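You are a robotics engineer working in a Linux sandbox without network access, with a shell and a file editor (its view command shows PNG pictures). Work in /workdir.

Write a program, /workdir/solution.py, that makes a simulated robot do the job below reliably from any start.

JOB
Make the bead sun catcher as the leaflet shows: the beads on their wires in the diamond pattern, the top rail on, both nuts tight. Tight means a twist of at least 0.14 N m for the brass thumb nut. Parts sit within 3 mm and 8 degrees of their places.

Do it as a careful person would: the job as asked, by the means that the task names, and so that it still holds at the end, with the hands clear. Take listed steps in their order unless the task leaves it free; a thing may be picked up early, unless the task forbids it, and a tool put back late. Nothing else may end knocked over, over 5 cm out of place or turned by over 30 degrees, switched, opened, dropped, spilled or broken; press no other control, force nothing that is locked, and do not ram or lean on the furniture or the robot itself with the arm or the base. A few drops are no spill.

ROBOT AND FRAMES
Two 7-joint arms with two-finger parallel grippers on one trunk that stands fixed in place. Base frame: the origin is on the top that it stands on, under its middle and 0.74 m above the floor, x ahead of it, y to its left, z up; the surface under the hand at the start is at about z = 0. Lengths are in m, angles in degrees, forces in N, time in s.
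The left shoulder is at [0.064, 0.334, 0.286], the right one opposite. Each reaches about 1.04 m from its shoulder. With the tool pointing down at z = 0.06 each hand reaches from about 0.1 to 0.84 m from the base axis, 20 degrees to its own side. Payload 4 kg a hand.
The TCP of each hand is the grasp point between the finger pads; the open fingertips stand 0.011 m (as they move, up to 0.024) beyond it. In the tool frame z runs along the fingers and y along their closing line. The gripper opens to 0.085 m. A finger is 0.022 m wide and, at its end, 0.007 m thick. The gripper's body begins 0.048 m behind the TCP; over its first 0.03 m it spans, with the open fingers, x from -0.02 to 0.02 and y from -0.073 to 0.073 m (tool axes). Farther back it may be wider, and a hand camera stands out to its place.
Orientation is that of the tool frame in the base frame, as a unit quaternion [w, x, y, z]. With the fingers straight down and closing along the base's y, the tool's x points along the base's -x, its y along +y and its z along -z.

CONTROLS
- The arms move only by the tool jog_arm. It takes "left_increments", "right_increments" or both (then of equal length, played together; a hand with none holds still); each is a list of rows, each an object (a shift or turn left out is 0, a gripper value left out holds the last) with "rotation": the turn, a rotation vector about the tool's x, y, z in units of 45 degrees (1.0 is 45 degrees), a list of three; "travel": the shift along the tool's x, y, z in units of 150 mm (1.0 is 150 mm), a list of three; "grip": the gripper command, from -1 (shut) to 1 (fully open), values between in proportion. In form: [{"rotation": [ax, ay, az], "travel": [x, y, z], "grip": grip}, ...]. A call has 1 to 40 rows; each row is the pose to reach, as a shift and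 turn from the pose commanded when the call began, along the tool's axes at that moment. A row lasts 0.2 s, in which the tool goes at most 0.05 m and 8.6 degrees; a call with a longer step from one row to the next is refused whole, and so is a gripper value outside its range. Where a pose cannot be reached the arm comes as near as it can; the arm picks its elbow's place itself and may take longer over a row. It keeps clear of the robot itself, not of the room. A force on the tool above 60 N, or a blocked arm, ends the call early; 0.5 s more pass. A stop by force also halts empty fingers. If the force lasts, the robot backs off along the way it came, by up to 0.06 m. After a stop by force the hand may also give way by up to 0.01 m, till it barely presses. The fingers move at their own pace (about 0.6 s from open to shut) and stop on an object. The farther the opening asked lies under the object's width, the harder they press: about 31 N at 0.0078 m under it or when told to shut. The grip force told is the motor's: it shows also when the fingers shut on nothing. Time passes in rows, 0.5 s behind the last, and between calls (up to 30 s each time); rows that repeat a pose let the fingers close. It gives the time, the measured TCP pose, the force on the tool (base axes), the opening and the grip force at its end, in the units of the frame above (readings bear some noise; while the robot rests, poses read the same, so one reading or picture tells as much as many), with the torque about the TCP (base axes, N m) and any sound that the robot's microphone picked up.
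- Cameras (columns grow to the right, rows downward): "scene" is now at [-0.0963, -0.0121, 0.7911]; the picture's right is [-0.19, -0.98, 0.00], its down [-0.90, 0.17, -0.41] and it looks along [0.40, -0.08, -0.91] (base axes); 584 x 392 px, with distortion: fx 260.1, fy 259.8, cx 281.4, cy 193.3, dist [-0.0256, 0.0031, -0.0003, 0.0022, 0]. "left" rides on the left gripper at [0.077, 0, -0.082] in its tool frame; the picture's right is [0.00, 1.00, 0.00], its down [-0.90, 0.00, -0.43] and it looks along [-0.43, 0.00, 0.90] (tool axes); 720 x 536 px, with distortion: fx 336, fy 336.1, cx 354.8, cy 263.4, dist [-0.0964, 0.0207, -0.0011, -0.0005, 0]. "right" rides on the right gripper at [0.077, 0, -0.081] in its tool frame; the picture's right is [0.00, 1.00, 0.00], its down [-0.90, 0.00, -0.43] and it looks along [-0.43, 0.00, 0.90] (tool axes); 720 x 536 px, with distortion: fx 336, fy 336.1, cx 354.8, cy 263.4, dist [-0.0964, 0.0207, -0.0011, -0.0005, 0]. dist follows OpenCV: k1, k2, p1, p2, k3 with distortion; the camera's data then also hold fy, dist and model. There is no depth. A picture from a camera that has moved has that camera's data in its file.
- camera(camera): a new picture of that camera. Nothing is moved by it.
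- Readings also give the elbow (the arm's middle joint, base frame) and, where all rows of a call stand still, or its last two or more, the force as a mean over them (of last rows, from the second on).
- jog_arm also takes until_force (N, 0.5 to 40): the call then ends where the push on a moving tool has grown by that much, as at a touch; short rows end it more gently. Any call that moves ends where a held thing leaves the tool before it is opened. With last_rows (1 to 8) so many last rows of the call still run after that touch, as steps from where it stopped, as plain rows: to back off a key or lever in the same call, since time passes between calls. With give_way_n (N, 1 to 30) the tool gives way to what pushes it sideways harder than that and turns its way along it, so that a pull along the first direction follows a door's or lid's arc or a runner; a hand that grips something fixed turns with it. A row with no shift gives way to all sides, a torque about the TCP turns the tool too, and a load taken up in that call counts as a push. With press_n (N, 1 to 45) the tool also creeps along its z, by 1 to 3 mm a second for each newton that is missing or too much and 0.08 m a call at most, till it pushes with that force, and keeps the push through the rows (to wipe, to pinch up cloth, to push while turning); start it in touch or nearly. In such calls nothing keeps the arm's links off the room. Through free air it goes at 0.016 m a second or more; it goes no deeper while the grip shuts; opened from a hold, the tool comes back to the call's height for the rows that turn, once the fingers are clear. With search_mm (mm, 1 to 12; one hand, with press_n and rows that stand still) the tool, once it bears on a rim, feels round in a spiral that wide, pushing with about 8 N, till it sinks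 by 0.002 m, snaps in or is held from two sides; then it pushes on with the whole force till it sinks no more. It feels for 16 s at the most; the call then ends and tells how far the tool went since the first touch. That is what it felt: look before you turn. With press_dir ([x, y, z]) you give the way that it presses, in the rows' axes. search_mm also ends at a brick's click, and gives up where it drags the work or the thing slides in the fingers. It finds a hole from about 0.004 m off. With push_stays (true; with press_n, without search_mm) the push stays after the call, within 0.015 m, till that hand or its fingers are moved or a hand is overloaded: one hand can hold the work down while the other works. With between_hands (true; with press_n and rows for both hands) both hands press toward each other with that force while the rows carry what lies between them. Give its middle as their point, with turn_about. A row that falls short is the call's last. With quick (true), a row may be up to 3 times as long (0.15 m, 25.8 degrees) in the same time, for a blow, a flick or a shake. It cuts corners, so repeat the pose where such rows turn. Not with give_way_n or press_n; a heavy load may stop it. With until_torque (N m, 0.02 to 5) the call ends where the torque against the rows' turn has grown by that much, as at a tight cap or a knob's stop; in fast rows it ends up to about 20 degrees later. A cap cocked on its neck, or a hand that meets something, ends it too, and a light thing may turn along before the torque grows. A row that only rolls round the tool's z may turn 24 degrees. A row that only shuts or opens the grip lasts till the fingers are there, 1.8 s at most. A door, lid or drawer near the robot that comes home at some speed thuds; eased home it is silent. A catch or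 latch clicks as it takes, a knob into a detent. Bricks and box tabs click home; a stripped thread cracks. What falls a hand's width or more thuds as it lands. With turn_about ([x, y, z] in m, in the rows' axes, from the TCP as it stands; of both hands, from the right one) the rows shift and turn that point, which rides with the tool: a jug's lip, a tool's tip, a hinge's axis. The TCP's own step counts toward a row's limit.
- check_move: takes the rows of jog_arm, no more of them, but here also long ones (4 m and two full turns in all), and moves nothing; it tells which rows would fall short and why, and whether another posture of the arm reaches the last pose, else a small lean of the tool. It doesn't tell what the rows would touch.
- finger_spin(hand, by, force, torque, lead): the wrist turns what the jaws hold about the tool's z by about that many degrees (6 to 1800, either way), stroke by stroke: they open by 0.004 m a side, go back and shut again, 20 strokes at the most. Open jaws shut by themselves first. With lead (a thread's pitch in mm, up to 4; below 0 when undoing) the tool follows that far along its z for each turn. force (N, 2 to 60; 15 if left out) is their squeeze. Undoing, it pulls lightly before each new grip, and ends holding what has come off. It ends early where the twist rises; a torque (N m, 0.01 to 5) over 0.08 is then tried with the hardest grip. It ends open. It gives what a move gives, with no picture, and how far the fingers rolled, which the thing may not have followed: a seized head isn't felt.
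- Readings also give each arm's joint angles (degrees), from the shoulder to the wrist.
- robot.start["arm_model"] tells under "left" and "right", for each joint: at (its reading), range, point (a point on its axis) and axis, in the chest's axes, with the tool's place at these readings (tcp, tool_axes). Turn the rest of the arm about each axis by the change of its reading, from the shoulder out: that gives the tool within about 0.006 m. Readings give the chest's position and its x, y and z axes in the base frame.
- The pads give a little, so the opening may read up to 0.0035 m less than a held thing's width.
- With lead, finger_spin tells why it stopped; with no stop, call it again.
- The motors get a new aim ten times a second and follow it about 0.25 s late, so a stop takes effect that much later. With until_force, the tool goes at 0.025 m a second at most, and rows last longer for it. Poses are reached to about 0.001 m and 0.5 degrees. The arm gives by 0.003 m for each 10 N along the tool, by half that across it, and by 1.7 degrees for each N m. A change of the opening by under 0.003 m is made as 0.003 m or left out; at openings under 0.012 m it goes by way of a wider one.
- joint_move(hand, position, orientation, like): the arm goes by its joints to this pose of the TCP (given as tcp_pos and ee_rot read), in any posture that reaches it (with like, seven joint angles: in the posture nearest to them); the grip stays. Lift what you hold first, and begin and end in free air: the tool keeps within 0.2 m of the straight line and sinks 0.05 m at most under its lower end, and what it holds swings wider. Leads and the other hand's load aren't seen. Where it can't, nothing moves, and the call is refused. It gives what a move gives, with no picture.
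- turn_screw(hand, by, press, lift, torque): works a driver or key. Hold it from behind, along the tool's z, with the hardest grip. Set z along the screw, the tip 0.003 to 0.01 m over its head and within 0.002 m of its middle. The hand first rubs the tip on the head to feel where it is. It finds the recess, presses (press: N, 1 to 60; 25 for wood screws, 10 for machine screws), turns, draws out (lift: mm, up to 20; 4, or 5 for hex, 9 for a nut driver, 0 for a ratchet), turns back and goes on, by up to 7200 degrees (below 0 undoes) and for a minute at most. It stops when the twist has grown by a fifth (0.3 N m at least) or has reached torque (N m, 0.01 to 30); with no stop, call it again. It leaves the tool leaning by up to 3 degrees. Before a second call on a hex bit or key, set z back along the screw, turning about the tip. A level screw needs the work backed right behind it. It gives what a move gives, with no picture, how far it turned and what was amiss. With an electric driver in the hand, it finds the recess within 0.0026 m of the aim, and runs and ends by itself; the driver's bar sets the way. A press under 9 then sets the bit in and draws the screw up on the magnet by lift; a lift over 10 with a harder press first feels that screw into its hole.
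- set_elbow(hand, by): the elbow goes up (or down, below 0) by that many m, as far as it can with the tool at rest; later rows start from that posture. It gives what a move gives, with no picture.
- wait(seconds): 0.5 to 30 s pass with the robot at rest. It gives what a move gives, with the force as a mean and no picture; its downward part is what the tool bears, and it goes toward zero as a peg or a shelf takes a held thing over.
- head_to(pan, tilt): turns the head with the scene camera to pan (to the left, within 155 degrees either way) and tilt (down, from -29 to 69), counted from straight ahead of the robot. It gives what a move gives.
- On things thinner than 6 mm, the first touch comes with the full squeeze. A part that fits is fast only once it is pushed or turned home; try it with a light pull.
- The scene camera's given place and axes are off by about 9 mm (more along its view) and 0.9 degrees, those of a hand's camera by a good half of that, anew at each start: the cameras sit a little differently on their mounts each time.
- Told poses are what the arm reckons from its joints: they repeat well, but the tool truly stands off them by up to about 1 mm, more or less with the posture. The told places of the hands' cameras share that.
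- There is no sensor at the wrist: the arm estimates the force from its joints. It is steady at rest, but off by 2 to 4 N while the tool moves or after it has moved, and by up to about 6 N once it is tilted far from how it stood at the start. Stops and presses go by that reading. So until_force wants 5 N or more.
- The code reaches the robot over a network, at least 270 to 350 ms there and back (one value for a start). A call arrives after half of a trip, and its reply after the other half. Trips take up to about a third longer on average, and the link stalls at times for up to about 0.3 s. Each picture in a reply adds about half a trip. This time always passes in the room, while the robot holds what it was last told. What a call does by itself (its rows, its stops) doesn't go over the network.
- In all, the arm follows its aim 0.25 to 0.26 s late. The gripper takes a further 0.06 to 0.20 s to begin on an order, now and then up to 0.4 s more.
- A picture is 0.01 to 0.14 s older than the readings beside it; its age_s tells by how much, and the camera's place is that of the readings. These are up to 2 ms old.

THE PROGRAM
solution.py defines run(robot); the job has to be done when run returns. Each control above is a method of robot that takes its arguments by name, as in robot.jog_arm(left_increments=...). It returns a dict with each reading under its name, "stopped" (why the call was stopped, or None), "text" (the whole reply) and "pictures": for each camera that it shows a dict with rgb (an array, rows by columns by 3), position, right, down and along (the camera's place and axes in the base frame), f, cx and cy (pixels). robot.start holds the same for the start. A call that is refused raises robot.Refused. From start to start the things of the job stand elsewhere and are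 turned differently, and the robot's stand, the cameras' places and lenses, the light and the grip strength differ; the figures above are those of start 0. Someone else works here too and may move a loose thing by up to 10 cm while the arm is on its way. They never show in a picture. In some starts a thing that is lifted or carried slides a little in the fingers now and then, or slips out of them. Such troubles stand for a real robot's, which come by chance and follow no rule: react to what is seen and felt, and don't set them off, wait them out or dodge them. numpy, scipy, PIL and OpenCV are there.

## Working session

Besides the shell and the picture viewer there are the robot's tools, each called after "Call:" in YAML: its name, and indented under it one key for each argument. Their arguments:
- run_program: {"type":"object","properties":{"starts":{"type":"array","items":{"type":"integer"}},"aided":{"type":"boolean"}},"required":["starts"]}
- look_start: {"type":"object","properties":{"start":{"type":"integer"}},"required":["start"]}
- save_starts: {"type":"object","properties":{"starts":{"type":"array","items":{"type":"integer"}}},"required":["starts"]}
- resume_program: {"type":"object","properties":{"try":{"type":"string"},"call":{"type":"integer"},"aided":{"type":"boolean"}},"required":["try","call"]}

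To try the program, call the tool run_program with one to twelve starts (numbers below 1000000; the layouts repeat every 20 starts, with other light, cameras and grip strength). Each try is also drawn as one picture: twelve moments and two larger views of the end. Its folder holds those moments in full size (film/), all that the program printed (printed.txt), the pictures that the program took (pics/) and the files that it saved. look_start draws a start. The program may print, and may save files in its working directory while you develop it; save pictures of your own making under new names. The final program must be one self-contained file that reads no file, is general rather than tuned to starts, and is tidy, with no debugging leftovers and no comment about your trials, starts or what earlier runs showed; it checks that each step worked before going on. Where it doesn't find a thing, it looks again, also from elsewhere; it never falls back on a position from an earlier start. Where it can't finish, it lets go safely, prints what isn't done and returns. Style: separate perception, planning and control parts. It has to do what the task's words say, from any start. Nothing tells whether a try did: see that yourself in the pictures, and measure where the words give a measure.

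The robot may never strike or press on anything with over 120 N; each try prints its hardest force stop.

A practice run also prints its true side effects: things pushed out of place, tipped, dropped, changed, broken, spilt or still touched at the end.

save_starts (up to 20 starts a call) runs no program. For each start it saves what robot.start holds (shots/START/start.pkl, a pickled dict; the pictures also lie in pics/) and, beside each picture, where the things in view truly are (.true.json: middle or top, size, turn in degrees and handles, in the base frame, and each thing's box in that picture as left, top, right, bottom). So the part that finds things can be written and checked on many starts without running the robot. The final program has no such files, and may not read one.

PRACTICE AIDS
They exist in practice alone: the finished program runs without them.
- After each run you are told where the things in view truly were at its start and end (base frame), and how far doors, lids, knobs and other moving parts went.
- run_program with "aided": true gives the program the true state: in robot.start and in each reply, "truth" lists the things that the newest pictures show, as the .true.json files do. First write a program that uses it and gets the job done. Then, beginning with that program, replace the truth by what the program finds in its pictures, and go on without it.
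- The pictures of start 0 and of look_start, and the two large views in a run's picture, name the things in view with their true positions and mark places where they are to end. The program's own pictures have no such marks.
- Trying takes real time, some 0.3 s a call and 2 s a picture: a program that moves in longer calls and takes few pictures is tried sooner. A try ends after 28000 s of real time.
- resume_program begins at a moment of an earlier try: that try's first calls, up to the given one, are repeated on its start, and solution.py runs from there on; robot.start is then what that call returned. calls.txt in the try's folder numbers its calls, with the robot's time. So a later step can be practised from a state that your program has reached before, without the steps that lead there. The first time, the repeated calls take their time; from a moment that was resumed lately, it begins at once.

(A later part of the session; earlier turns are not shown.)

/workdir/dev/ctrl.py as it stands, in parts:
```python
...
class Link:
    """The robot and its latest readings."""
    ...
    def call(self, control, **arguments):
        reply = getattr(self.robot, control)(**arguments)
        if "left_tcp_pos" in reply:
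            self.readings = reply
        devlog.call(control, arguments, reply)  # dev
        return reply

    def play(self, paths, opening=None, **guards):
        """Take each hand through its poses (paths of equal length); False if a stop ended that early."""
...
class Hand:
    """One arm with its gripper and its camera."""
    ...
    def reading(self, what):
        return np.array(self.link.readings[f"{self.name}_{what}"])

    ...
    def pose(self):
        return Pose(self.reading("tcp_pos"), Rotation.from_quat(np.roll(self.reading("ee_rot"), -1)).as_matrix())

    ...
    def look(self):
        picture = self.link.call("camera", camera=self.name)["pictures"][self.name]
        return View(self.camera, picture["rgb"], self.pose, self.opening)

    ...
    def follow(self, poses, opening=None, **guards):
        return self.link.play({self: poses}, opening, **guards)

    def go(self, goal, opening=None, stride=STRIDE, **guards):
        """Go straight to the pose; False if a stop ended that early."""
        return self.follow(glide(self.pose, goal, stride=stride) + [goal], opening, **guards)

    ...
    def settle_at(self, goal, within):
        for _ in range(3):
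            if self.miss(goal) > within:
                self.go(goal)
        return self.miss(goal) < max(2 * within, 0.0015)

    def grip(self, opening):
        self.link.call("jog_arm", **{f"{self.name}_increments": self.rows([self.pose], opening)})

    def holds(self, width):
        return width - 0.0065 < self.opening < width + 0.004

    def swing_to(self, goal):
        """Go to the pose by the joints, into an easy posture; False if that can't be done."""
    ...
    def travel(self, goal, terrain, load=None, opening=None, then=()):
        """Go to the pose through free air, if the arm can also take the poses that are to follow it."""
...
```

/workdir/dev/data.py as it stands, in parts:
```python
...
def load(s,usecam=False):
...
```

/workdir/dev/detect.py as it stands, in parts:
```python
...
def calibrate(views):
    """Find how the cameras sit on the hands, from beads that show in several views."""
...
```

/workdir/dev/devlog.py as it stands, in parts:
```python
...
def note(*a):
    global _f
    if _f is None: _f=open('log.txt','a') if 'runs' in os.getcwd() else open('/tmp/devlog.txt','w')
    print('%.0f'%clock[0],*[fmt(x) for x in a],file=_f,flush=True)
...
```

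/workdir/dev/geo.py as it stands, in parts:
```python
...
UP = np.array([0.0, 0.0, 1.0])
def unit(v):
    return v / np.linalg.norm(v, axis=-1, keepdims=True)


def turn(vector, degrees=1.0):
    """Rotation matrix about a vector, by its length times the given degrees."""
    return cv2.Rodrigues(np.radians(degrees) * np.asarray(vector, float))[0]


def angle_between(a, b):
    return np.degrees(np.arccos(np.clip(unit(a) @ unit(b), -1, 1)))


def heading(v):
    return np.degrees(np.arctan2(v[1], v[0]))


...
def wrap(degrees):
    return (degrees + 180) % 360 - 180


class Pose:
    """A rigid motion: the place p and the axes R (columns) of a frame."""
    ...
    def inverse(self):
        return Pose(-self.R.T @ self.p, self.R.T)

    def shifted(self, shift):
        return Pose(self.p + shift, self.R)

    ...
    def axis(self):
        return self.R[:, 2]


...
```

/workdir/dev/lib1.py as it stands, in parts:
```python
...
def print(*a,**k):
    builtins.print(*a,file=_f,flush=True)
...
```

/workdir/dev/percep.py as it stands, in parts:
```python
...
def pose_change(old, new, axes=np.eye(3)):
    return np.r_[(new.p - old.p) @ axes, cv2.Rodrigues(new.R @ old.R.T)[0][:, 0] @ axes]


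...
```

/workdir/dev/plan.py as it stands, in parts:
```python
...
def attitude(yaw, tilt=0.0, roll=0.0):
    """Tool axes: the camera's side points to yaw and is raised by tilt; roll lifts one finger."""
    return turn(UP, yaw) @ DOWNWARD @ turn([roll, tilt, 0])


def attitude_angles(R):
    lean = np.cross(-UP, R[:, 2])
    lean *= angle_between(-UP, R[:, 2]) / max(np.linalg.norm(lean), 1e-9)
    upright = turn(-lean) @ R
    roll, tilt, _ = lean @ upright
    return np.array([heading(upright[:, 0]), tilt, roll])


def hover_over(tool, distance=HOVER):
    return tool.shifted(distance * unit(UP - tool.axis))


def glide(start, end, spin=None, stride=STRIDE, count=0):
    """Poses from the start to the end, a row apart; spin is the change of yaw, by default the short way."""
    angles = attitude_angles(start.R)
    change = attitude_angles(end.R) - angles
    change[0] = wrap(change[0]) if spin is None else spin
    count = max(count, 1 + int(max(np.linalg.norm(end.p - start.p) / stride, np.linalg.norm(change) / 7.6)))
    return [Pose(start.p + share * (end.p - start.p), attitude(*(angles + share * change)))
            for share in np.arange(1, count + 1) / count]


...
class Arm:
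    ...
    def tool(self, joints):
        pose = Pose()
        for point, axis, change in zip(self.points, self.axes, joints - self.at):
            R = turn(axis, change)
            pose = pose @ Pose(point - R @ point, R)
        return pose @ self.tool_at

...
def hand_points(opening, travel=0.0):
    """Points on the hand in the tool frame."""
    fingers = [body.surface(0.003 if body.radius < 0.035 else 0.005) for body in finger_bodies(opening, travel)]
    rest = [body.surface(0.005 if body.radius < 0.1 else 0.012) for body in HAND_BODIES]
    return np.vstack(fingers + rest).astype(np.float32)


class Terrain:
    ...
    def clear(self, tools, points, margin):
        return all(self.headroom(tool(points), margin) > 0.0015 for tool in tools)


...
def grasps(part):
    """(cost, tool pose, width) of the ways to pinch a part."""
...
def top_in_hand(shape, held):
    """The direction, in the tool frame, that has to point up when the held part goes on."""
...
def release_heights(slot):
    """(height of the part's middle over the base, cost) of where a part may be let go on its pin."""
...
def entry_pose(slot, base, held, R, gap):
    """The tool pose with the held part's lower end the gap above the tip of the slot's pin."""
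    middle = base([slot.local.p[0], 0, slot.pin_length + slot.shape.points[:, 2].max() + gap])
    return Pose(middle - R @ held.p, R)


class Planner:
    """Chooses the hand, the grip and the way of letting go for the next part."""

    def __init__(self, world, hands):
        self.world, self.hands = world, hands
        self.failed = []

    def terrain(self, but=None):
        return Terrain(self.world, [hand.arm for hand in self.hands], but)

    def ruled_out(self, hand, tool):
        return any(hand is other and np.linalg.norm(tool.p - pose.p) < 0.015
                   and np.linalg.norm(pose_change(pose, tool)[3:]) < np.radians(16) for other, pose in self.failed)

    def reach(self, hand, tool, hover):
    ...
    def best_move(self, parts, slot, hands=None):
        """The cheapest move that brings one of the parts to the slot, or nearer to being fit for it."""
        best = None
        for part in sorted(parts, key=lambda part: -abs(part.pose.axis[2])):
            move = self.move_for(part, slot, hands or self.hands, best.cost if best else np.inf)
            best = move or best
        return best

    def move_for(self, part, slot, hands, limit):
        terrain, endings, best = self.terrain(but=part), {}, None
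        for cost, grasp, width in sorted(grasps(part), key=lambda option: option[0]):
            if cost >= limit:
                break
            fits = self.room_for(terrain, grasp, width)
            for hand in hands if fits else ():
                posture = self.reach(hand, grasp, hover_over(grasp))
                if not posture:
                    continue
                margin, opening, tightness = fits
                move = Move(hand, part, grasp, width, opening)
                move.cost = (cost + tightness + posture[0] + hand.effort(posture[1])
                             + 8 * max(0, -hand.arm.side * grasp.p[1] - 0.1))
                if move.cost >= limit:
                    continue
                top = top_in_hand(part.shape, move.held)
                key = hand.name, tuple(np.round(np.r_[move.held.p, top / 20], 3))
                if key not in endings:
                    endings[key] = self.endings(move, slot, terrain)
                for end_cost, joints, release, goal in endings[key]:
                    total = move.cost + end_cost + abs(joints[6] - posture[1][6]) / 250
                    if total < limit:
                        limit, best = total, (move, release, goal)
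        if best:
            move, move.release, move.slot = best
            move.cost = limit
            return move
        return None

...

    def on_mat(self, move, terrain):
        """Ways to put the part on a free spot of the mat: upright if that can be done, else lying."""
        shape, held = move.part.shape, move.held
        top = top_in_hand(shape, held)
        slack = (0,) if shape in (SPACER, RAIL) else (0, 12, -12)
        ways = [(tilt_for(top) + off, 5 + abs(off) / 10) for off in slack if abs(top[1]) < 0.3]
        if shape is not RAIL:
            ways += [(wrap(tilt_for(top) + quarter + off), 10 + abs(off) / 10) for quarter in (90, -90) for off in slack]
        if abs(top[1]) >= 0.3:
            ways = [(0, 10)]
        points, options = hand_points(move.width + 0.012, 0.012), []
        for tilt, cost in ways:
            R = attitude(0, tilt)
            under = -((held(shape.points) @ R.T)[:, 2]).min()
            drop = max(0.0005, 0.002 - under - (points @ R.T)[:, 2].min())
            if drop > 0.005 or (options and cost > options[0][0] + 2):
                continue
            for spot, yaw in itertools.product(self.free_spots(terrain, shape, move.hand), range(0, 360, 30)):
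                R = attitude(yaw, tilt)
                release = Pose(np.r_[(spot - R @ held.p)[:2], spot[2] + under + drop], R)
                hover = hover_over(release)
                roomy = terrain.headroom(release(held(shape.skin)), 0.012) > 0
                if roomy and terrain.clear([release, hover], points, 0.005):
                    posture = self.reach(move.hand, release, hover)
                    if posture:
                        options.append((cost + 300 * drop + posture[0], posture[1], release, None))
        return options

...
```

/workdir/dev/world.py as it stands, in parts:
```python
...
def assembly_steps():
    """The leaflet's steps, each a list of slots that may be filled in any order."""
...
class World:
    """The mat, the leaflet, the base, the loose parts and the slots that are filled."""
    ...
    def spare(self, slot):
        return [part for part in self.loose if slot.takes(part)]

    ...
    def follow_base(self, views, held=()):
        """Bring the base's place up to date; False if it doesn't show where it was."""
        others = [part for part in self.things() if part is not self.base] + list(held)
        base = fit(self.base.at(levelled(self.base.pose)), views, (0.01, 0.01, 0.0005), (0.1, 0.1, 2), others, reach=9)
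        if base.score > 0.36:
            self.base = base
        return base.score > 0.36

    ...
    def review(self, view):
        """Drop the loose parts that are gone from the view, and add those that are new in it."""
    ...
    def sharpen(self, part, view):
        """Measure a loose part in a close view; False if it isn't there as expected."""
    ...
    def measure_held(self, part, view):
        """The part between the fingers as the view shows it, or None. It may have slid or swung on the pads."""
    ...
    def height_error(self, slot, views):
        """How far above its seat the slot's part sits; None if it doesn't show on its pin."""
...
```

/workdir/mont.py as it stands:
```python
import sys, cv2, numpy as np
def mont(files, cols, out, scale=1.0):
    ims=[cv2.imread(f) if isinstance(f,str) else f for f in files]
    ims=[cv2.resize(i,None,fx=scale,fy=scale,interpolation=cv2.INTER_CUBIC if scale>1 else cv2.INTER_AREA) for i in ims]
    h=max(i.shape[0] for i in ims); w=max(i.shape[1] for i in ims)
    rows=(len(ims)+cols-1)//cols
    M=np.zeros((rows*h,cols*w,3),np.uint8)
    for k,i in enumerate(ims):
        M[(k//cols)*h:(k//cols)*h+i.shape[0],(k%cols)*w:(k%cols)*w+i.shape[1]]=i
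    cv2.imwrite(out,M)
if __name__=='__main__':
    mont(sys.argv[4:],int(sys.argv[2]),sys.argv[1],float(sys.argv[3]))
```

```bash
cd /workdir; python - <<'EOF'
p='/workdir/dev/plan.py'; s=open(p).read()
s=s.replace('''    def move_for(self, part, slot, hands, limit):
        terrain, endings, best = self.terrain(but=part), {}, None
        for cost, grasp, width in sorted(grasps(part), key=lambda option: option[0]):
            if cost >= limit:
                break
''','''    def move_for(self, part, slot, hands, limit=np.inf, near=None):
        terrain, endings, best = self.terrain(but=part), {}, None
        for cost, grasp, width in sorted(grasps(part), key=lambda option: option[0]):
            if cost >= limit:
                break
            if near and not alike(near, grasp):
                continue
''')
s=s.replace('''        return any(hand is other and np.linalg.norm(tool.p - pose.p) < 0.015
                   and np.linalg.norm(pose_change(pose, tool)[3:]) < np.radians(16) for other, pose in self.failed)
''','''        return any(hand is other and alike(pose, tool) for other, pose in self.failed)
''')
s=s.replace('''def glide(''','''def alike(one, other):
    return np.linalg.norm(one.p - other.p) < 0.015 and np.trace(one.R.T @ other.R) > 1 + 2 * np.cos(np.radians(16))


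def glide(''',1)
s=s.replace('''class Planner:
''','''def squared_up(shape, R, held, base):
    """Tool axes near R with which the held part stands square to the base."""
    top = R @ top_in_hand(shape, held)
    if angle_between(top, UP) > {BEAD: 4, NUT: 4, SPACER: 0.8, RAIL: 0}[shape]:
        R = turn(unit(np.cross(top, UP) + 1e-12), angle_between(top, UP)) @ R
    if shape is RAIL:
        R = turn(UP, wrap(2 * (heading(base.R[:, 0]) - heading(R @ held.R[:, 0]))) / 2) @ R
    return R


class Planner:
''')
open(p,'w').write(s)
EOF
cat > dev/job.py <<'EOF'
from ctrl import *  # dev

# ======================================================================================
# The job
# ======================================================================================

# where the hands look from: x, y (to the hand's own side), z, yaw (inward), tilt
SURVEY = ((0.36, 0.35, 0.22, 90, 0), (0.40, 0.20, 0.24, 0, 0), (0.30, 0.15, 0.21, 0, -15),
          (0.33, 0.20, 0.22, 90, 15), (0.32, 0.15, 0.22, 180, 0))


class Job:
    def __init__(self, robot):
        self.link = Link(robot)
        self.hands = [Hand(self.link, name) for name in ("left", "right")]
        self.world = self.planner = None

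    def together(self, x, y, z, yaw, tilt):
        """Take both hands to mirrored poses."""
        goals = {hand: Pose([x, hand.arm.side * y, z], attitude(-hand.arm.side * yaw, tilt)) for hand in self.hands}
        count = max(len(glide(hand.pose, goal)) for hand, goal in goals.items())
        self.link.play({hand: glide(hand.pose, goal, count=count) + [goal] for hand, goal in goals.items()}, MAX_OPENING)

    def tour(self, stations):
        views = []
        for station in stations:
            self.together(*station)
            views += [hand.look() for hand in self.hands]
        return views

    def first_look(self):
        self.together(0.42, 0.22, 0.3, 180, 0)
        for hand in self.hands:
            hand.swing_to(hand.arm.staging)
        views = self.tour(SURVEY)
        calibrate(views)
        self.world = World(views)
        self.planner = Planner(self.world, self.hands)
        note("world", [(p.name, p.pose.p, p.pose.axis[2]) for p in self.world.loose], self.world.base.pose.p)  # dev

    def make_way(self, hand):
        for other in self.hands:
            if other is not hand and not other.parked:
                other.parked = other.travel(other.arm.parking, self.planner.terrain())

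    def pick(self, move, slot):
        """Take up the move's part. Gives the move as it was really begun, or None."""
        hand, part = move.hand, move.part
        self.make_way(hand)
        hover = hover_over(move.grasp)
        if not hand.travel(hover, self.planner.terrain(), opening=move.opening, then=glide(hover, move.grasp)):
            self.planner.failed.append((hand, move.grasp))
            return None
        view = hand.look()
        there = self.world.sharpen(part, view)
        self.world.review(view)
        move = there and self.planner.move_for(part, slot, [hand], near=move.grasp)
        if not move:
            return None
        hover = hover_over(move.grasp)
        hand.go(hover_over(move.grasp, 0.04), move.opening)
        if hand.go(move.grasp, until_force=8) and hand.settle_at(move.grasp, 0.001):
            hand.grip(0)
            if hand.holds(move.width):
                move.held = hand.pose.inverse() @ part.pose
                move.held.p[1] = 0
                self.world.loose.remove(part)
                hand.go(hover, stride=0.02)
                return move
            hand.grip(move.opening)
        hand.go(hover)
        return None

    def put_on_pin(self, move):
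        """Bring the held part over its pin, lower it on and let go; False if the part is still held or lost."""
        hand, slot, world = move.hand, move.slot, self.world
        R = move.release.R
        aside = 0.03 * R[:, 1] * (slot.shape is RAIL)
        hover = entry_pose(slot, world.base.pose, move.held, R, 0.015).shifted(aside)
        if not hand.travel(hover, self.planner.terrain(), move.held(slot.shape.skin), then=glide(hover, move.release)):
            self.planner.failed.append((hand, move.release))
            return False
        for attempt in range(4):
            view = hand.look()
            seen = hand.holds(move.width) and world.measure_held(move.part.at(hand.pose @ move.held), view)
            if not seen:
                return False
            held = hand.pose.inverse() @ seen.pose
            note("held", (held.p - move.held.p) * 1000, angle_between(held.axis, move.held.axis), seen.score)  # dev
            move.held = held
            before = world.base.pose  # dev
            if not world.follow_base([view], [seen]):
                return False
            base = world.base.pose
            note("base", (base.p - before.p) * 1000, heading(base.R[:, 0]) - heading(before.R[:, 0]), world.base.score)  # dev
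            R = squared_up(slot.shape, R, held, base)
            entry = entry_pose(slot, base, held, R, 0.004)
            hand.go(entry)
            hand.settle_at(entry, 0.0005)
            height = self.planner.release_height(move, R)
            release = Pose(base([slot.local.p[0], 0, height]) - R @ held.p, R)
            hand.go(release, until_force=7)
            short = hand.pose.p[2] - release.p[2]
            note("lowered", height, short)  # dev
            if entry.p[2] - hand.pose.p[2] > 0.012 or short < 0.004:
                if slot.shape is NUT:
                    return self.screw_down(move)
                hand.look()  # dev
                hand.grip(move.width + 0.008)
                hand.go(hover_over(entry, 0.02), stride=0.03)
                world.filled.append(slot)
                note("error", world.height_error(slot, [hand.look()]))  # dev
                return True
            hand.go(hover)
        return False

    def screw_down(self, move):
        hand = move.hand
        for k in range(4):
            self.link.call("finger_spin", hand=hand.name, by=1800, torque=0.2, lead=1.0)
            hand.look()
        hand.go(hand.pose.shifted(0.05 * UP))
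        self.world.filled.append(move.slot)
        note("error", self.world.height_error(move.slot, [hand.look()]))  # dev
        return True

    def put_down(self, move):
        hand = move.hand
        hover = hover_over(move.release)
        if not hand.travel(hover, self.planner.terrain(), move.held(move.part.shape.skin), then=glide(hover, move.release)):
            self.planner.failed.append((hand, move.release))
            return False
        hand.go(move.release, until_force=6)
        hand.grip(move.width + 0.012)
        hand.go(hover, stride=0.02)
        self.world.review(hand.look())
        return True

    def fill(self, slot):
        for attempt in range(6):
            move = self.planner.best_move(self.world.spare(slot), slot)
            if not move:
                return False
            note("MOVE", slot.label, move.hand.name, move.part.pose.p, attitude_angles(move.grasp.R), attitude_angles(move.release.R), bool(move.slot), move.cost)  # dev
            move = self.pick(move, slot)
            if not move:
                continue
            if move.slot and self.put_on_pin(move):
                return True
            if move.slot or not self.put_down(move):
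                raise RuntimeError
        return False
EOF
cat > solution.py <<'EOF'
import sys; sys.path.insert(0,'/workdir/dev')
from job import *
def run(robot):
    job=Job(robot); job.first_look()
    steps=assembly_steps()
    for slot in [steps[0][0],steps[0][1],steps[1][0]]+steps[3]+steps[4]+steps[5]:
        print(slot.label,job.fill(slot))
EOF
python - <<'EOF'
p='/workdir/dev/plan.py'; s=open(p).read()
s=s.replace('''    def on_mat(self, move, terrain):''','''    def release_height(self, move, R):
        """How low over the base the held part's middle can come, with the tool's axes R."""
        terrain, points = self.terrain(), hand_points(move.width + 0.008, 0.008)
        for height, _ in release_heights(move.slot):
            if terrain.clear([Pose(self.world.base.pose([move.slot.local.p[0], 0, height]) - R @ move.held.p, R)], points, 0.003):
                break
        return height

    def on_mat(self, move, terrain):''')
open(p,'w').write(s)
EOF
python -c "import solution"
```

```text
(no output)
```

Call:
run_program:
  starts: [14]
  aided: true

```text
start 14: the program ran to its end; ended at 819 s after 185 calls; force stops 0; side effects: none; picture: runs/009_start14/film.png
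truly, at the start (base frame, m): sun catcher base middle [0.35, 0.007, 0.068], turned -90.0 degrees; blue resin bead middle [0.241, -0.198, 0.021], turned -80.0 degrees; white resin bead middle [0.208, 0.166, 0.021], turned -145.0 degrees; red resin bead middle [0.287, -0.217, 0.021], turned -90.0 degrees; white resin bead middle [0.213, 0.331, 0.012], turned 0.0 degrees; blue resin bead middle [0.332, 0.242, 0.021], turned -25.0 degrees; white resin bead middle [0.141, -0.181, 0.011], turned 59.0 degrees; red resin bead middle [0.454, 0.362, 0.011], turned -80.0 degrees; yellow resin bead middle [0.458, -0.271, 0.021], turned -180.0 degrees; red resin bead middle [0.282, 0.221, 0.021], turned -173.0 degrees; white resin bead middle [0.452, 0.02, 0.021], turned -107.0 degrees; blue resin bead middle [0.332, 0.199, 0.021], turned -160.0 degrees; white resin bead middle [0.241, -0.264, 0.021], turned 12.0 degrees; red resin bead middle [0.445, 0.205, 0.021], turned -1.0 degrees; white resin bead middle [0.287, -0.273, 0.021], turned -90.0 degrees; blue resin bead middle [0.482, 0.249, 0.011], turned 99.0 degrees
truly, at the end (base frame, m): sun catcher base middle [0.353, 0.007, 0.068], turned -93.0 degrees; blue resin bead middle [0.241, -0.198, 0.021], turned -80.0 degrees; white resin bead middle [0.351, -0.051, 0.067], turned -161.0 degrees; red resin bead middle [0.287, -0.217, 0.021], turned -90.0 degrees; white resin bead middle [0.213, 0.331, 0.012], turned 0.0 degrees; blue resin bead middle [0.35, -0.052, 0.045], turned -32.0 degrees; white resin bead middle [0.141, -0.181, 0.011], turned 59.0 degrees; red resin bead middle [0.454, 0.362, 0.011], turned -80.0 degrees; yellow resin bead middle [0.458, -0.271, 0.021], turned -180.0 degrees; red resin bead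 middle [0.282, 0.221, 0.021], turned -173.0 degrees; white resin bead middle [0.351, -0.023, 0.045], turned -125.0 degrees; blue resin bead middle [0.332, 0.199, 0.021], turned -160.0 degrees; white resin bead middle [0.241, -0.264, 0.021], turned 12.0 degrees; red resin bead middle [0.445, 0.205, 0.021], turned -1.0 degrees; white resin bead middle [0.287, -0.273, 0.021], turned -90.0 degrees; blue resin bead middle [0.482, 0.249, 0.011], turned 99.0 degrees
blue bead of row 1, wire 1 True
white bead of row 1, wire 2 True
white bead of row 2, wire 1 True
spacer 1 True
spacer 2 True
top rail True
nut 1 True
nut 2 True
```

```bash
cd /workdir; cut -c1-330 runs/009_start14/log.txt | sed -n '22,52p;118,260p'
```

```text
41   #16 jog_arm r 14  [0.3199 -0.1500 0.2200] J (-23 24 -76 114 26 62 114) F (0 -1 0) op 0.0853 0  
41   #17 camera left rt 31
41   #18 camera right rt 32
41 world ((rail [0.2057 -0.0115 0.0179] 0.9925) (red bead [0.2820 0.2212 0.0206] 1.0000) (red bead [0.4545 0.3614 0.0107] 1.0000) (red bead [0.2869 -0.2171 0.0205] 1.0000) (red bead [0.4449 0.2053 0.0211] 1.0000) (blue bead [0.3321 0.1988 0.0213] 1.0000) (blue bead [0.3319 0.2422 0.0206] 1.0000) (blue bead [0.4816 0.2490 0.0111]
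41 MOVE blue bead of row 1, wire 1 left [0.3319 0.2422 0.0206] [-100.0 0.0000 0.0000] [-104.9 0.0066 0.0000] True 0.3932
78   #20 jog_arm r 23  [0.3396 -0.4601 0.2584] J (-77 8 -57 111 7 64 61) F (0 0 0) op 0.0853 0  
83   #22 jog_arm l 18  [0.3316 0.2417 0.1028] J (-15 24 -42 131 29 33 50) F (1 1 1) op 0.0377 0  
83   #23 camera left rt 86
83 sharpen blue bead [0.3319 0.2422 0.0206] [0.3321 0.2423 0.0205] [0.0002 -0.0006 1.0000] 0.5203 (2.0 1.0)
86   #24 jog_arm l 2  [0.3327 0.2423 0.0772] J (-10 27 -37 133 35 28 45) F (1 0 -1) op 0.0377 0  
88   #25 jog_arm l 2 {'until_force': 8} [0.3320 0.2421 0.0385] J (-2 32 -26 135 44 20 36) F (-1 -1 1) op 0.0377 0  
90   #26 jog_arm l 1  [0.3321 0.2421 0.0386] J (-2 32 -26 135 44 20 36) F (-1 -1 1) op 0.0232 20  
92   #27 jog_arm l 5  [0.3326 0.2418 0.1028] J (-15 24 -42 130 29 34 49) F (1 1 -1) op 0.0232 20  
96   #29 jog_arm l 13  [0.3486 -0.0510 0.1572] J (25 39 -44 92 30 61 26) F (1 -1 3) op 0.0232 20  
96   #30 camera left rt 95
96 held [-0.3195 0.2302 0.4567] 0.0745 0.6337
96 base [-0.2928 -0.6302 -0.1207] 0.0599 0.5261
98   #31 jog_arm l 2  [0.3504 -0.0520 0.1463] J (26 40 -43 92 31 60 26) F (3 -1 -1) op 0.0232 20  
99   #32 jog_arm l 2  [0.3504 -0.0521 0.1463] J (26 40 -43 92 31 60 25) F (0 -1 1) op 0.0232 20  
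104   #33 jog_arm l 3 {'until_force': 7} [0.3498 -0.0524 0.0646] J (28 46 -38 97 36 48 21) F (0 0 1) op 0.0232 19  
104 lowered 0.0120 0.0001
104   #34 camera left rt 105
106   #35 jog_arm l 1  [0.3496 -0.0526 0.0647] J (28 46 -38 97 36 48 21) F (1 0 0) op 0.0325 0  
107   #36 jog_arm l 5  [0.3491 -0.0525 0.1668] J (26 38 -43 90 28 62 27) F (0 0 0) op 0.0325 0  
107   #37 camera left rt 108
107 seat blue bead of row 1, wire 1 [0.0027 0.1257 -2.3] 0.3687 (1.8 1.0)
107 error -0.0023
107 MOVE white bead of row 1, wire 2 left [0.4524 0.0201 0.0211] [-90.0 0.0000 0.0000] [-104.9 -0.0077 0.0000] True 0.1147
118   #39 jog_arm l 9  [0.4530 0.0197 0.1029] J (16 44 -37 91 31 55 26) F (1 1 -1) op 0.0383 0  
118   #40 camera left rt 120
118 sharpen white bead [0.4524 0.0201 0.0211] [0.4523 0.0196 0.0213] [-0.0002 0.0002 1.0000] 0.6306 (4.4 1.0)
215   #94 jog_arm l 5  [0.3503 -0.0918 0.2231] J (34 35 -36 79 21 71 -11) F (1 0 -1) op 0.0307 0  
215   #95 camera left rt 210
215 seat spacer 1 [-0.8731 -0.3274 1.6] 0.4126 (1.7 1.0)
215 error 0.0016
215 MOVE spacer 2 left [0.3720 0.1879 0.0444] [-50.0 -10.0 -0.0000] [-60.0 -10.0 -0.0000] True 0.2421
221   #97 jog_arm l 13  [0.3769 0.1818 0.1460] J (5 28 -30 108 19 58 2) F (1 0 -1) op 0.0357 0  
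221   #98 camera left rt 215
221 sharpen spacer [0.3720 0.1879 0.0444] [0.3721 0.1876 0.0443] [-0.0004 -0.0008 1.0000] 0.4738 (1.7 1.0)
223   #99 jog_arm l 2  [0.3757 0.1823 0.1210] J (7 30 -29 110 21 54 1) F (0 -1 1) op 0.0357 0  
226   #100 jog_arm l 2 {'until_force': 8} [0.3753 0.1853 0.0812] J (8 34 -27 113 24 47 -1) F (-1 0 0) op 0.0357 0  
227   #101 jog_arm l 2  [0.3739 0.1852 0.0813] J (8 34 -27 114 24 47 -1) F (2 2 -1) op 0.0357 0  
228   #102 jog_arm l 1  [0.3739 0.1853 0.0814] J (8 34 -27 114 24 47 -1) F (2 2 0) op 0.0220 20  
230   #103 jog_arm l 5  [0.3774 0.1807 0.1466] J (6 27 -30 108 19 58 3) F (-1 0 -1) op 0.0220 20  
233   #105 jog_arm l 8  [0.3520 0.1012 0.2112] J (14 26 -36 98 18 71 2) F (1 -2 1) op 0.0220 20  
233   #106 camera left rt 225
233 held [-0.6781 -0.0127 0.8942] 0.5594 0.6495
233 base [-0.2314 -0.1499 0.1727] -0.0855 0.6632
235   #107 jog_arm l 2  [0.3516 0.1013 0.2025] J (14 26 -36 100 18 69 1) F (0 -1 0) op 0.0220 20  
237   #108 jog_arm l 2  [0.3516 0.1012 0.2026] J (14 26 -36 100 18 69 1) F (1 -1 0) op 0.0220 20  
238   #109 jog_arm l 2  [0.3520 0.1000 0.2015] J (15 26 -36 99 18 69 1) F (1 1 -1) op 0.0220 20  
239   #110 jog_arm l 2  [0.3518 0.1011 0.2026] J (15 26 -36 99 18 70 1) F (0 0 1) op 0.0220 20  
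244   #111 jog_arm l 4 {'until_force': 7} [0.3520 0.1004 0.1067] J (18 35 -32 107 24 54 -3) F (2 2 1) op 0.0220 20  
244 lowered 0.0350 -0.0004
244   #112 camera left rt 237
246   #113 jog_arm l 1  [0.3521 0.1003 0.1069] J (18 35 -32 107 24 54 -3) F (2 2 1) op 0.0307 0  
248   #114 jog_arm l 5  [0.3529 0.0994 0.2216] J (14 25 -37 97 17 72 2) F (2 -1 0) op 0.0307 0  
248   #115 camera left rt 241
248 seat spacer 2 [0.4258 -0.3030 -1.5] 0.4727 (1.6 1.0)
248 error -0.0015
248 MOVE top rail left [0.2057 -0.0115 0.0179] [-127.3 -4.5 5.4] [-90.1 0.0000 0.0000] True 0.5842
254   #117 jog_arm l 16  [0.2077 -0.0004 0.1042] J (38 32 -45 119 44 44 13) F (0 -1 2) op 0.0415 0  
254   #118 camera left rt 245
254 sharpen rail [0.2057 -0.0115 0.0179] [0.2057 -0.0122 0.0184] [-0.1198 -0.0037 0.9928] 0.8644 (2.0 1.0)
256   #119 jog_arm l 2  [0.2003 -0.0121 0.0777] J (43 35 -41 120 49 41 8) F (2 -1 -1) op 0.0415 0  
259   #120 jog_arm l 2 {'until_force': 8} [0.2039 -0.0120 0.0383] J (46 40 -36 121 55 35 2) F (0 -2 0) op 0.0415 0  
261   #121 jog_arm l 1  [0.2040 -0.0121 0.0384] J (46 40 -35 121 55 35 2) F (1 0 -1) op 0.0281 20  
263   #122 jog_arm l 5  [0.1996 -0.0126 0.1030] J (40 33 -45 118 43 45 12) F (2 2 -1) op 0.0281 20  
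266   #124 jog_arm l 11  [0.3201 0.0072 0.1675] J (20 30 -44 104 25 55 14) F (0 0 -1) op 0.0281 20  
266   #125 camera left rt 256
266 held [-0.0067 0.2018 0.7064] 0.6248 0.7545
266 base [0.6305 0.1287 -0.2067] -0.0110 0.5899
268   #126 jog_arm l 2  [0.3504 0.0073 0.1561] J (19 34 -42 100 26 56 17) F (0 0 0) op 0.0281 20  
270   #127 jog_arm l 2  [0.3503 0.0061 0.1567] J (19 34 -42 100 26 56 17) F (1 0 -1) op 0.0281 19  
271   #128 jog_arm l 2  [0.3515 0.0063 0.1576] J (19 34 -42 100 26 56 17) F (0 -1 1) op 0.0281 20  
272   #129 jog_arm l 2  [0.3510 0.0076 0.1564] J (19 34 -42 100 26 56 17) F (0 -2 1) op 0.0281 20  
274   #130 jog_arm l 2 {'until_force': 7} [0.3508 0.0061 0.1301] J (20 36 -41 102 28 52 16) F (0 0 0) op 0.0281 19  
274 lowered 0.0750 0.0003
274   #131 camera left rt 264
276   #132 jog_arm l 1  [0.3509 0.0062 0.1303] J (20 36 -41 102 28 52 16) F (0 0 1) op 0.0368 0  
278   #133 jog_arm l 3  [0.3506 0.0065 0.1770] J (19 32 -43 98 24 59 18) F (1 -1 -1) op 0.0368 0  
278   #134 camera left rt 267
278 seat top rail [-0.2507 -0.8478 -0.2106] 0.5999 (2.0 1.0)
278 error -0.0002
278 MOVE nut 1 left [0.4041 0.2912 0.0177] [-30.0 0.0000 0.0000] [-60.1 -0.0164 0.0000] True 0.1175
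286   #136 jog_arm l 14  [0.4050 0.2909 0.1025] J (-12 26 -24 120 17 36 6) F (2 -1 0) op 0.0368 0  
286   #137 camera left rt 277
286 sharpen nut [0.4041 0.2912 0.0177] [0.4040 0.2910 0.0177] [-0.0005 0.0002 1.0000] 0.5842 (1.9 1.0)
289   #138 jog_arm l 2  [0.4038 0.2917 0.0775] J (-10 29 -21 122 20 31 3) F (2 0 0) op 0.0365 0  
291   #139 jog_arm l 2 {'until_force': 8} [0.4043 0.2906 0.0381] J (-6 34 -16 124 24 23 0) F (1 1 -1) op 0.0365 0  
293   #140 jog_arm l 1  [0.4044 0.2906 0.0381] J (-6 34 -16 124 24 23 0) F (2 0 -2) op 0.0220 20  
294   #141 jog_arm l 5  [0.4039 0.2912 0.1029] J (-12 25 -24 121 17 36 5) F (0 -1 -3) op 0.0220 20  
299   #143 jog_arm l 15  [0.3499 -0.0926 0.1678] J (35 39 -34 84 23 63 -14) F (-1 -1 0) op 0.0220 19  
299   #144 camera left rt 287
299 held [1.0 0.2128 -1.8] 3.7 0.5779
299 base [-0.3439 -0.5278 0.0859] -0.1631 0.7649
301   #145 jog_arm l 2  [0.3500 -0.0922 0.1571] J (35 40 -34 84 24 63 -14) F (2 1 -1) op 0.0220 20  
302   #146 jog_arm l 2  [0.3499 -0.0920 0.1572] J (35 40 -34 85 24 62 -14) F (0 -1 -1) op 0.0220 20  
304   #147 jog_arm l 2 {'until_force': 7} [0.3499 -0.0919 0.1509] J (35 40 -34 85 24 61 -15) F (-1 -2 0) op 0.0220 20  
304 lowered 0.0980 0.0001
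365   #148 finger_spin l 0 {'by': 1800, 'torque': 0.2, 'lead': 1.0} [0.3494 -0.0914 0.1480] J (23 51 -62 86 47 70 167) F (2 0 -1) op 0.0328 0  fingers rolled: 920.0 | strokes: 6
365   #149 camera left rt 357
436   #150 finger_spin l 0 {'by': 1800, 'torque': 0.2, 'lead': 1.0} [0.3502 -0.0913 0.1462] J (22 51 -61 86 46 69 168) F (0 -1 0) op 0.0339 0  fingers rolled: 900.0 | strokes: 6
436   #151 camera left rt 434
504   #152 finger_spin l 0 {'by': 1800, 'torque': 0.2, 'lead': 1.0} [0.3509 -0.0916 0.1442] J (33 41 -37 87 27 59 80) F (1 0 0) op 0.0336 0 the twist at the wrist rose to the torque asked for fingers rolled: 598.0 | strokes: 6 | stopped: the twist at the wrist rose to the torque asked for
504   #153 camera left rt 509
531   #154 finger_spin l 0 {'by': 1800, 'torque': 0.2, 'lead': 1.0} [0.3480 -0.0908 0.1442] J (42 37 -20 88 14 56 24) F (1 0 1) op 0.0328 0 the twist at the wrist rose to the torque asked for fingers rolled: 113.0 | strokes: 4 | stopped: the twist at the wrist rose to the torque asked for
531   #155 camera left rt 536
534   #156 jog_arm l 3  [0.3483 -0.0911 0.1946] J (42 33 -21 83 12 63 25) F (-2 1 -1) op 0.0328 0  
534   #157 camera left rt 538
534 seat nut 1 [-1.3 0.4963 0.9068] 0.5130 (2.0 1.0)
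534 error 0.0009
534 MOVE nut 2 right [0.3351 -0.2790 0.0176] [130.0 0.0000 0.0000] [119.8 0.0074 0.0000] True 0.7951
542   #159 jog_arm l 19  [0.3382 0.4602 0.2604] J (-13 2 12 112 0 64 71) F (0 0 0) op 0.0328 0  
548   #161 jog_arm r 20  [0.3356 -0.2791 0.1021] J (-29 27 -51 131 36 36 79) F (-1 -1 1) op 0.0360 0  
548   #162 camera right rt 549
548 sharpen nut [0.3351 -0.2790 0.0176] [0.3358 -0.2787 0.0176] [0.0001 -0.0000 1.0000] 0.6036 (1.9 1.0)
550   #163 jog_arm r 3  [0.3357 -0.2785 0.0775] J (-26 31 -48 133 44 33 81) F (-1 0 1) op 0.0360 0  
553   #164 jog_arm r 2 {'until_force': 8} [0.3356 -0.2796 0.0383] J (-17 35 -37 136 57 25 71) F (-1 -1 2) op 0.0360 0  
554   #165 jog_arm r 2  [0.3357 -0.2786 0.0383] J (-17 35 -37 136 56 24 71) F (0 -1 1) op 0.0360 0  
556   #166 jog_arm r 1  [0.3366 -0.2785 0.0383] J (-17 35 -37 135 56 24 71) F (-2 -1 0) op 0.0220 20  
558   #167 jog_arm r 5  [0.3352 -0.2787 0.1029] J (-31 28 -54 131 38 37 87) F (-1 -1 -3) op 0.0220 20  
562   #169 jog_arm r 15  [0.3508 0.1032 0.1688] J (30 44 -47 81 33 69 52) F (-1 0 -1) op 0.0220 20  
562   #170 camera right rt 561
562 held [0.5564 -0.0054 -1.1] 3.6 0.6393
562 base [-0.2906 1.4 -0.2674] -0.5938 0.7313
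564   #171 jog_arm r 2  [0.3523 0.1040 0.1577] J (30 45 -46 82 34 67 52) F (-1 0 1) op 0.0220 19  
566   #172 jog_arm r 2  [0.3524 0.1055 0.1578] J (30 45 -46 82 34 67 52) F (0 -2 0) op 0.0220 20  
567   #173 jog_arm r 2  [0.3515 0.1040 0.1576] J (30 45 -46 82 34 67 52) F (-1 1 -1) op 0.0220 20  
568   #174 jog_arm r 2  [0.3525 0.1046 0.1574] J (31 45 -46 81 34 67 52) F (-1 0 0) op 0.0220 19  
570   #175 jog_arm r 2 {'until_force': 7} [0.3514 0.1040 0.1505] J (30 45 -46 82 34 66 52) F (1 -1 0) op 0.0220 20  
570 lowered 0.0980 -0.0010
634   #176 finger_spin r 0 {'by': 1800, 'torque': 0.2, 'lead': 1.0} [0.3527 0.1053 0.1496] J (81 42 45 85 -32 65 -175) F (-1 -1 0) op 0.0331 0  fingers rolled: 1000.0 | strokes: 6
634   #177 camera right rt 634
705   #178 finger_spin r 0 {'by': 1800, 'torque': 0.2, 'lead': 1.0} [0.3536 0.1053 0.1484] J (82 42 46 85 -32 64 -175) F (0 0 0) op 0.0339 0  fingers rolled: 900.0 | strokes: 6
705   #179 camera right rt 708
780   #180 finger_spin r 0 {'by': 1800, 'torque': 0.2, 'lead': 1.0} [0.3536 0.1040 0.1488] J (49 37 -10 84 7 58 2) F (-1 0 0) op 0.0328 0 the twist at the wrist rose to the torque asked for fingers rolled: 587.0 | strokes: 7 | stopped: the twist at the wrist rose to the torque asked for
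780   #181 camera right rt 797
816   #182 finger_spin r 0 {'by': 1800, 'torque': 0.2, 'lead': 1.0} [0.3574 0.1041 0.1493] J (55 37 0 84 0 58 -36) F (0 0 -1) op 0.0339 0 the twist at the wrist rose to the torque asked for fingers rolled: 223.0 | strokes: 5 | stopped: the twist at the wrist rose to the torque asked for
816   #183 camera right rt 832
818   #184 jog_arm r 3  [0.3574 0.1042 0.1995] J (55 33 0 79 0 65 -36) F (0 0 -2) op 0.0339 0  
818   #185 camera right rt 834
818 seat nut 2 [0.0238 0.0704 -0.9321] 0.0728 (0.5128 1.0)
818 error None
```

View /workdir/runs/009_start14/film.png

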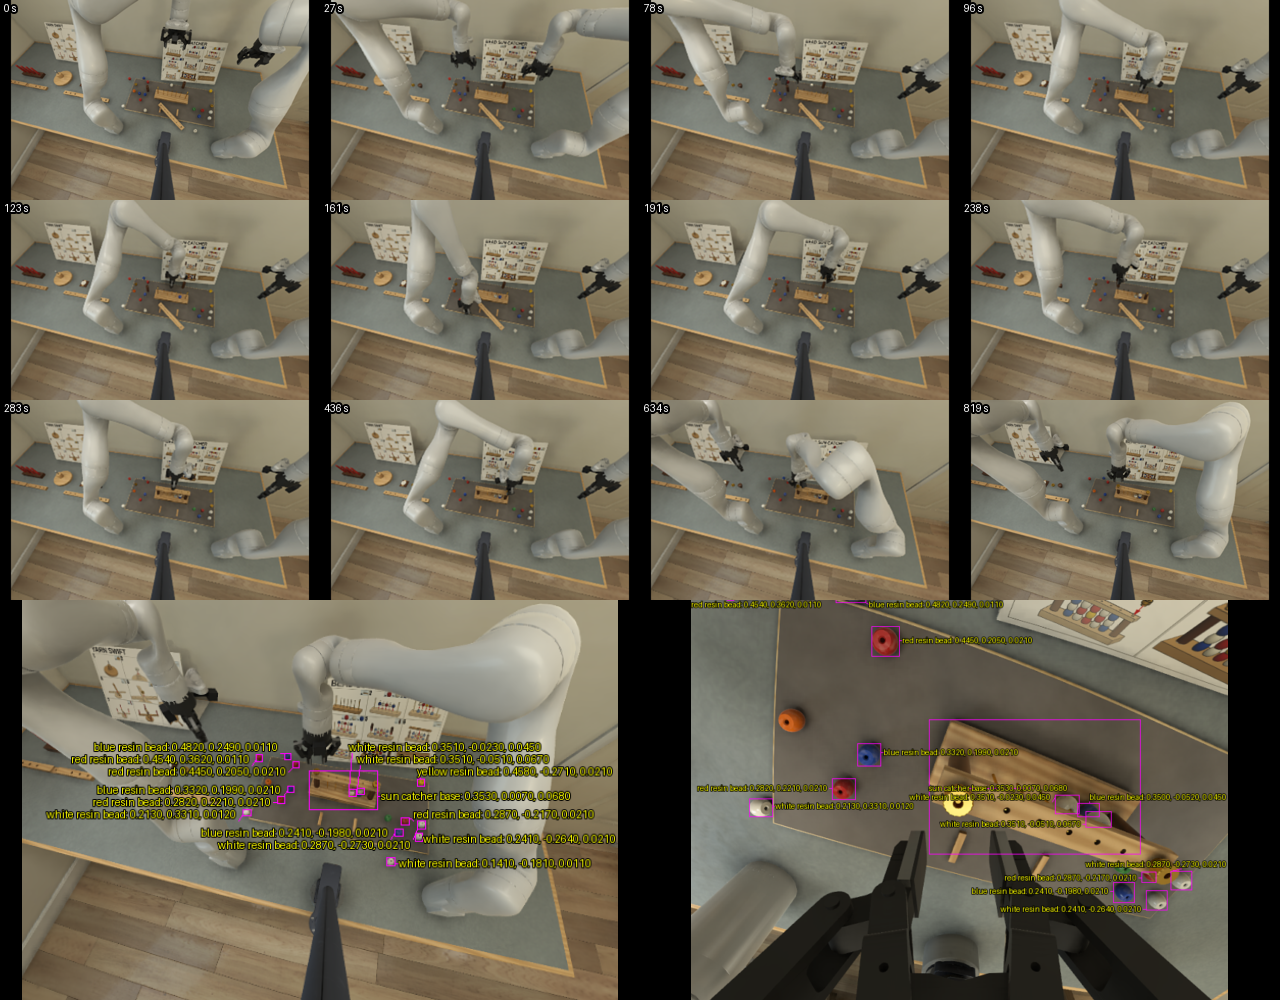

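```bash
cd /workdir; cat > dev/shots.py <<'EOF'
import pickle,sys,glob,os,cv2,numpy as np
sys.path.insert(0,'/workdir'); sys.path.insert(0,'/workdir/dev')
from mont import mont
def rundir(r): return r if '/' in r else sorted(glob.glob(f'/workdir/runs/{r}*'))[-1]
def shot(r,n):
    d=pickle.load(open(f'{rundir(r)}/shots/{n}.pkl','rb')); d['pic']['rgb']=cv2.imdecode(d['jpg'],1); return d
if __name__=='__main__':
    r,out,cols,scale=sys.argv[1],sys.argv[2],int(sys.argv[3]),float(sys.argv[4]); box=eval(sys.argv[5]) if sys.argv[5]!='-' else (0,0,720,536)
    ims=[]
    for n in sys.argv[6:]:
        i=shot(r,n)['pic']['rgb'][box[1]:box[3],box[0]:box[2],::-1]; i=cv2.resize(i,None,fx=scale,fy=scale,interpolation=cv2.INTER_CUBIC if scale>1 else cv2.INTER_AREA)
        cv2.putText(i,n,(3,14),0,0.5,(0,255,255),1); ims.append(i)
    while len(ims)%cols: ims.append(ims[0]*0)
    cv2.imwrite(f'/workdir/v/{out}.png',np.vstack([np.hstack(ims[k:k+cols]) for k in range(0,len(ims),cols)]))
EOF
python dev/shots.py 009 a 4 1.5 '(255,235,455,435)' 144 149 151 153 155 157 170 177 179 181 183 185; grep -n "" runs/009_start14/calls.txt | sed -n '148,156p' | cut -c1-200; grep -E "held|base \[|error|lowered" runs/009_start14/log.txt | head -20 | cut -c1-100
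```

```text
148:148 365.2 s finger_spin
149:149 365.6 s camera
150:150 436.4 s finger_spin
151:151 436.8 s camera
152:152 503.9 s finger_spin
153:153 504.3 s camera
154:154 531.4 s finger_spin
155:155 531.8 s camera
156:156 533.5 s jog_arm
96 held [-0.3195 0.2302 0.4567] 0.0745 0.6337
96 base [-0.2928 -0.6302 -0.1207] 0.0599 0.5261
104 lowered 0.0120 0.0001
107 error -0.0023
129 held [-0.1397 0.1977 -0.1844] 0.6047 0.5362
129 base [-0.1832 -0.0731 0.1446] -0.0248 0.6226
140 lowered 0.0120 0.0009
144 error 0.0008
170 held [-0.6566 0.2310 0.4780] 0.1734 0.3658
170 base [0.0532 0.0335 0.1815] -0.0959 0.6226
179 lowered 0.0340 -0.0005
183 error 0.0018
200 held [-0.7573 0.0997 0.5933] 0.5438 0.6145
200 base [0.3734 0.0941 -0.2087] 0.0261 0.6878
211 lowered 0.0350 -0.0001
215 error 0.0016
233 held [-0.6781 -0.0127 0.8942] 0.5594 0.6495
233 base [-0.2314 -0.1499 0.1727] -0.0855 0.6632
244 lowered 0.0350 -0.0004
248 error -0.0015
```

View /workdir/v/a.png

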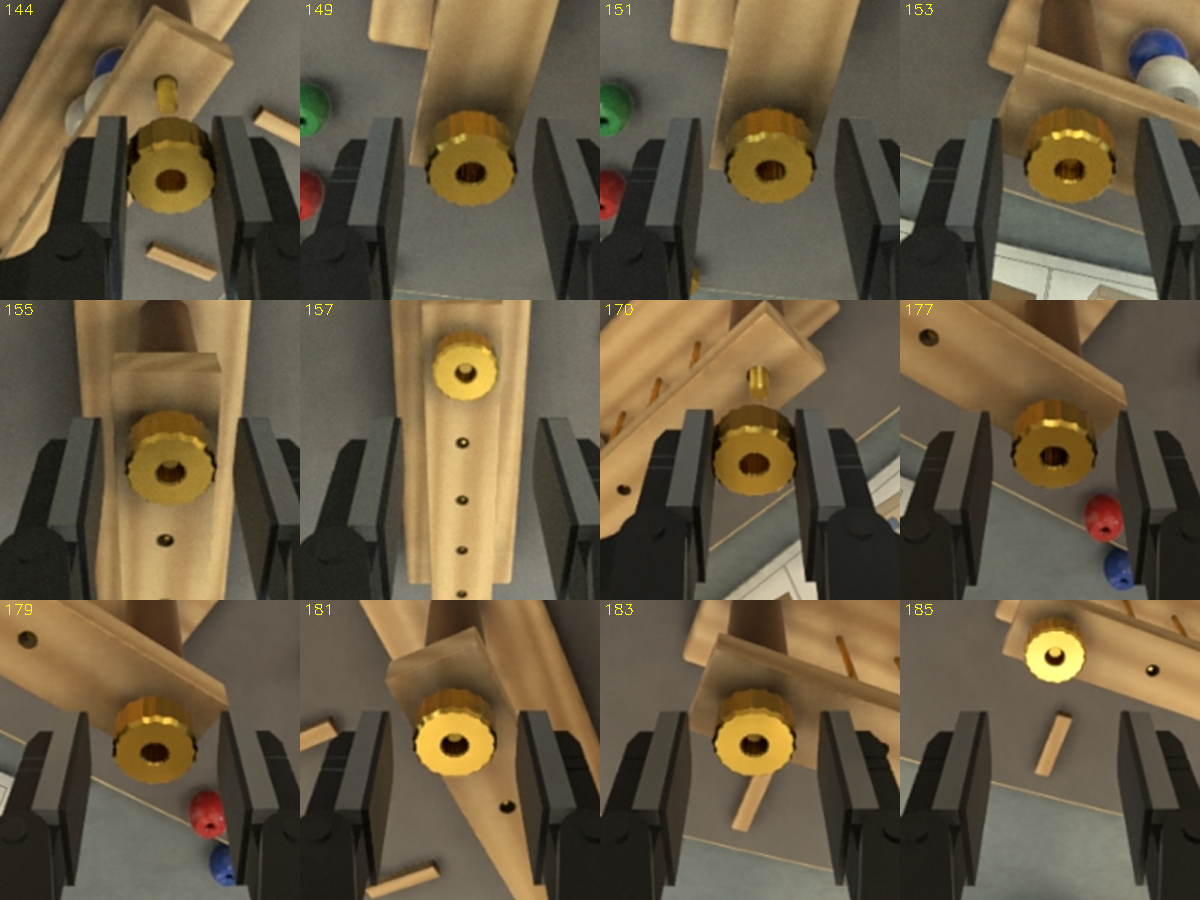

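```bash
cd /workdir; cat > dev/harness.py <<'EOF'
# dev only: checkpoints for resume_program
import pickle, os, sys, glob
import model, devlog
SH={s.name:s for s in(model.BEAD,model.SPACER,model.NUT,model.RAIL,model.BASE,model.MAT,model.LEAFLET)}
class P(pickle.Pickler):
    def persistent_id(s,o):
        if isinstance(o,model.Shape): return ('shape',o.name)
        if type(o).__name__=='Link': return ('link',)
def dump(job):
    if 'runs' not in os.getcwd(): return
    os.makedirs('ckpt',exist_ok=True)
    with open(f'ckpt/{devlog.ncall[0]}.pkl','wb') as f: P(f).dump(job)
def load(run,n,link):
    class U(pickle.Unpickler):
        def persistent_load(s,p): return SH[p[1]] if p[0]=='shape' else link
    d=sorted(glob.glob(f'/workdir/runs/{run}*'))[-1]; devlog.ncall[0]=n
    if link is not None: devlog.last.update({k:v for k,v in link.readings.items() if k not in('pictures','truth')})
    return U(open(f'{d}/ckpt/{n}.pkl','rb')).load()
EOF
cat > solution.py <<'EOF'
import sys; sys.path.insert(0,'/workdir/dev')
from job import *
import pickle
def run(robot):
    link=Link(robot); link.readings=pickle.load(open('/workdir/shots/14/start.pkl','rb'))
    h=Hand(link,'right'); print(list(robot.start.keys())[:30]); link.call('wait',seconds=0.5)
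    h.go(h.pose.shifted(-0.005*UP))
    link.call('finger_spin',hand='right',by=900,lead=1.25,torque=0.06); h.look()
    def T(tag): note(tag,'yaw',heading(h.pose.R[:,0]),'T',h.reading('torque'),h.reading('wrist_force'),h.pose.p)
    T('open')
    # wind back
    h.go(h.pose@Pose(R=turn(UP,-60)),0.034); T('back')
    h.grip(0); T('grip')
    for k in range(30):
        g=h.pose@Pose(R=turn(UP,4)); h.follow([g]*3,press_n=12); T('turn')
        if abs(h.reading('torque')[2])>0.3: break
    h.look()
    for k in range(14):
        g=h.pose@Pose(R=turn(UP,-3)); h.follow([g]*3,press_n=12); T('undo')
    h.grip(0.034); T('open'); h.look()
EOF
```

```text
(no output)
```

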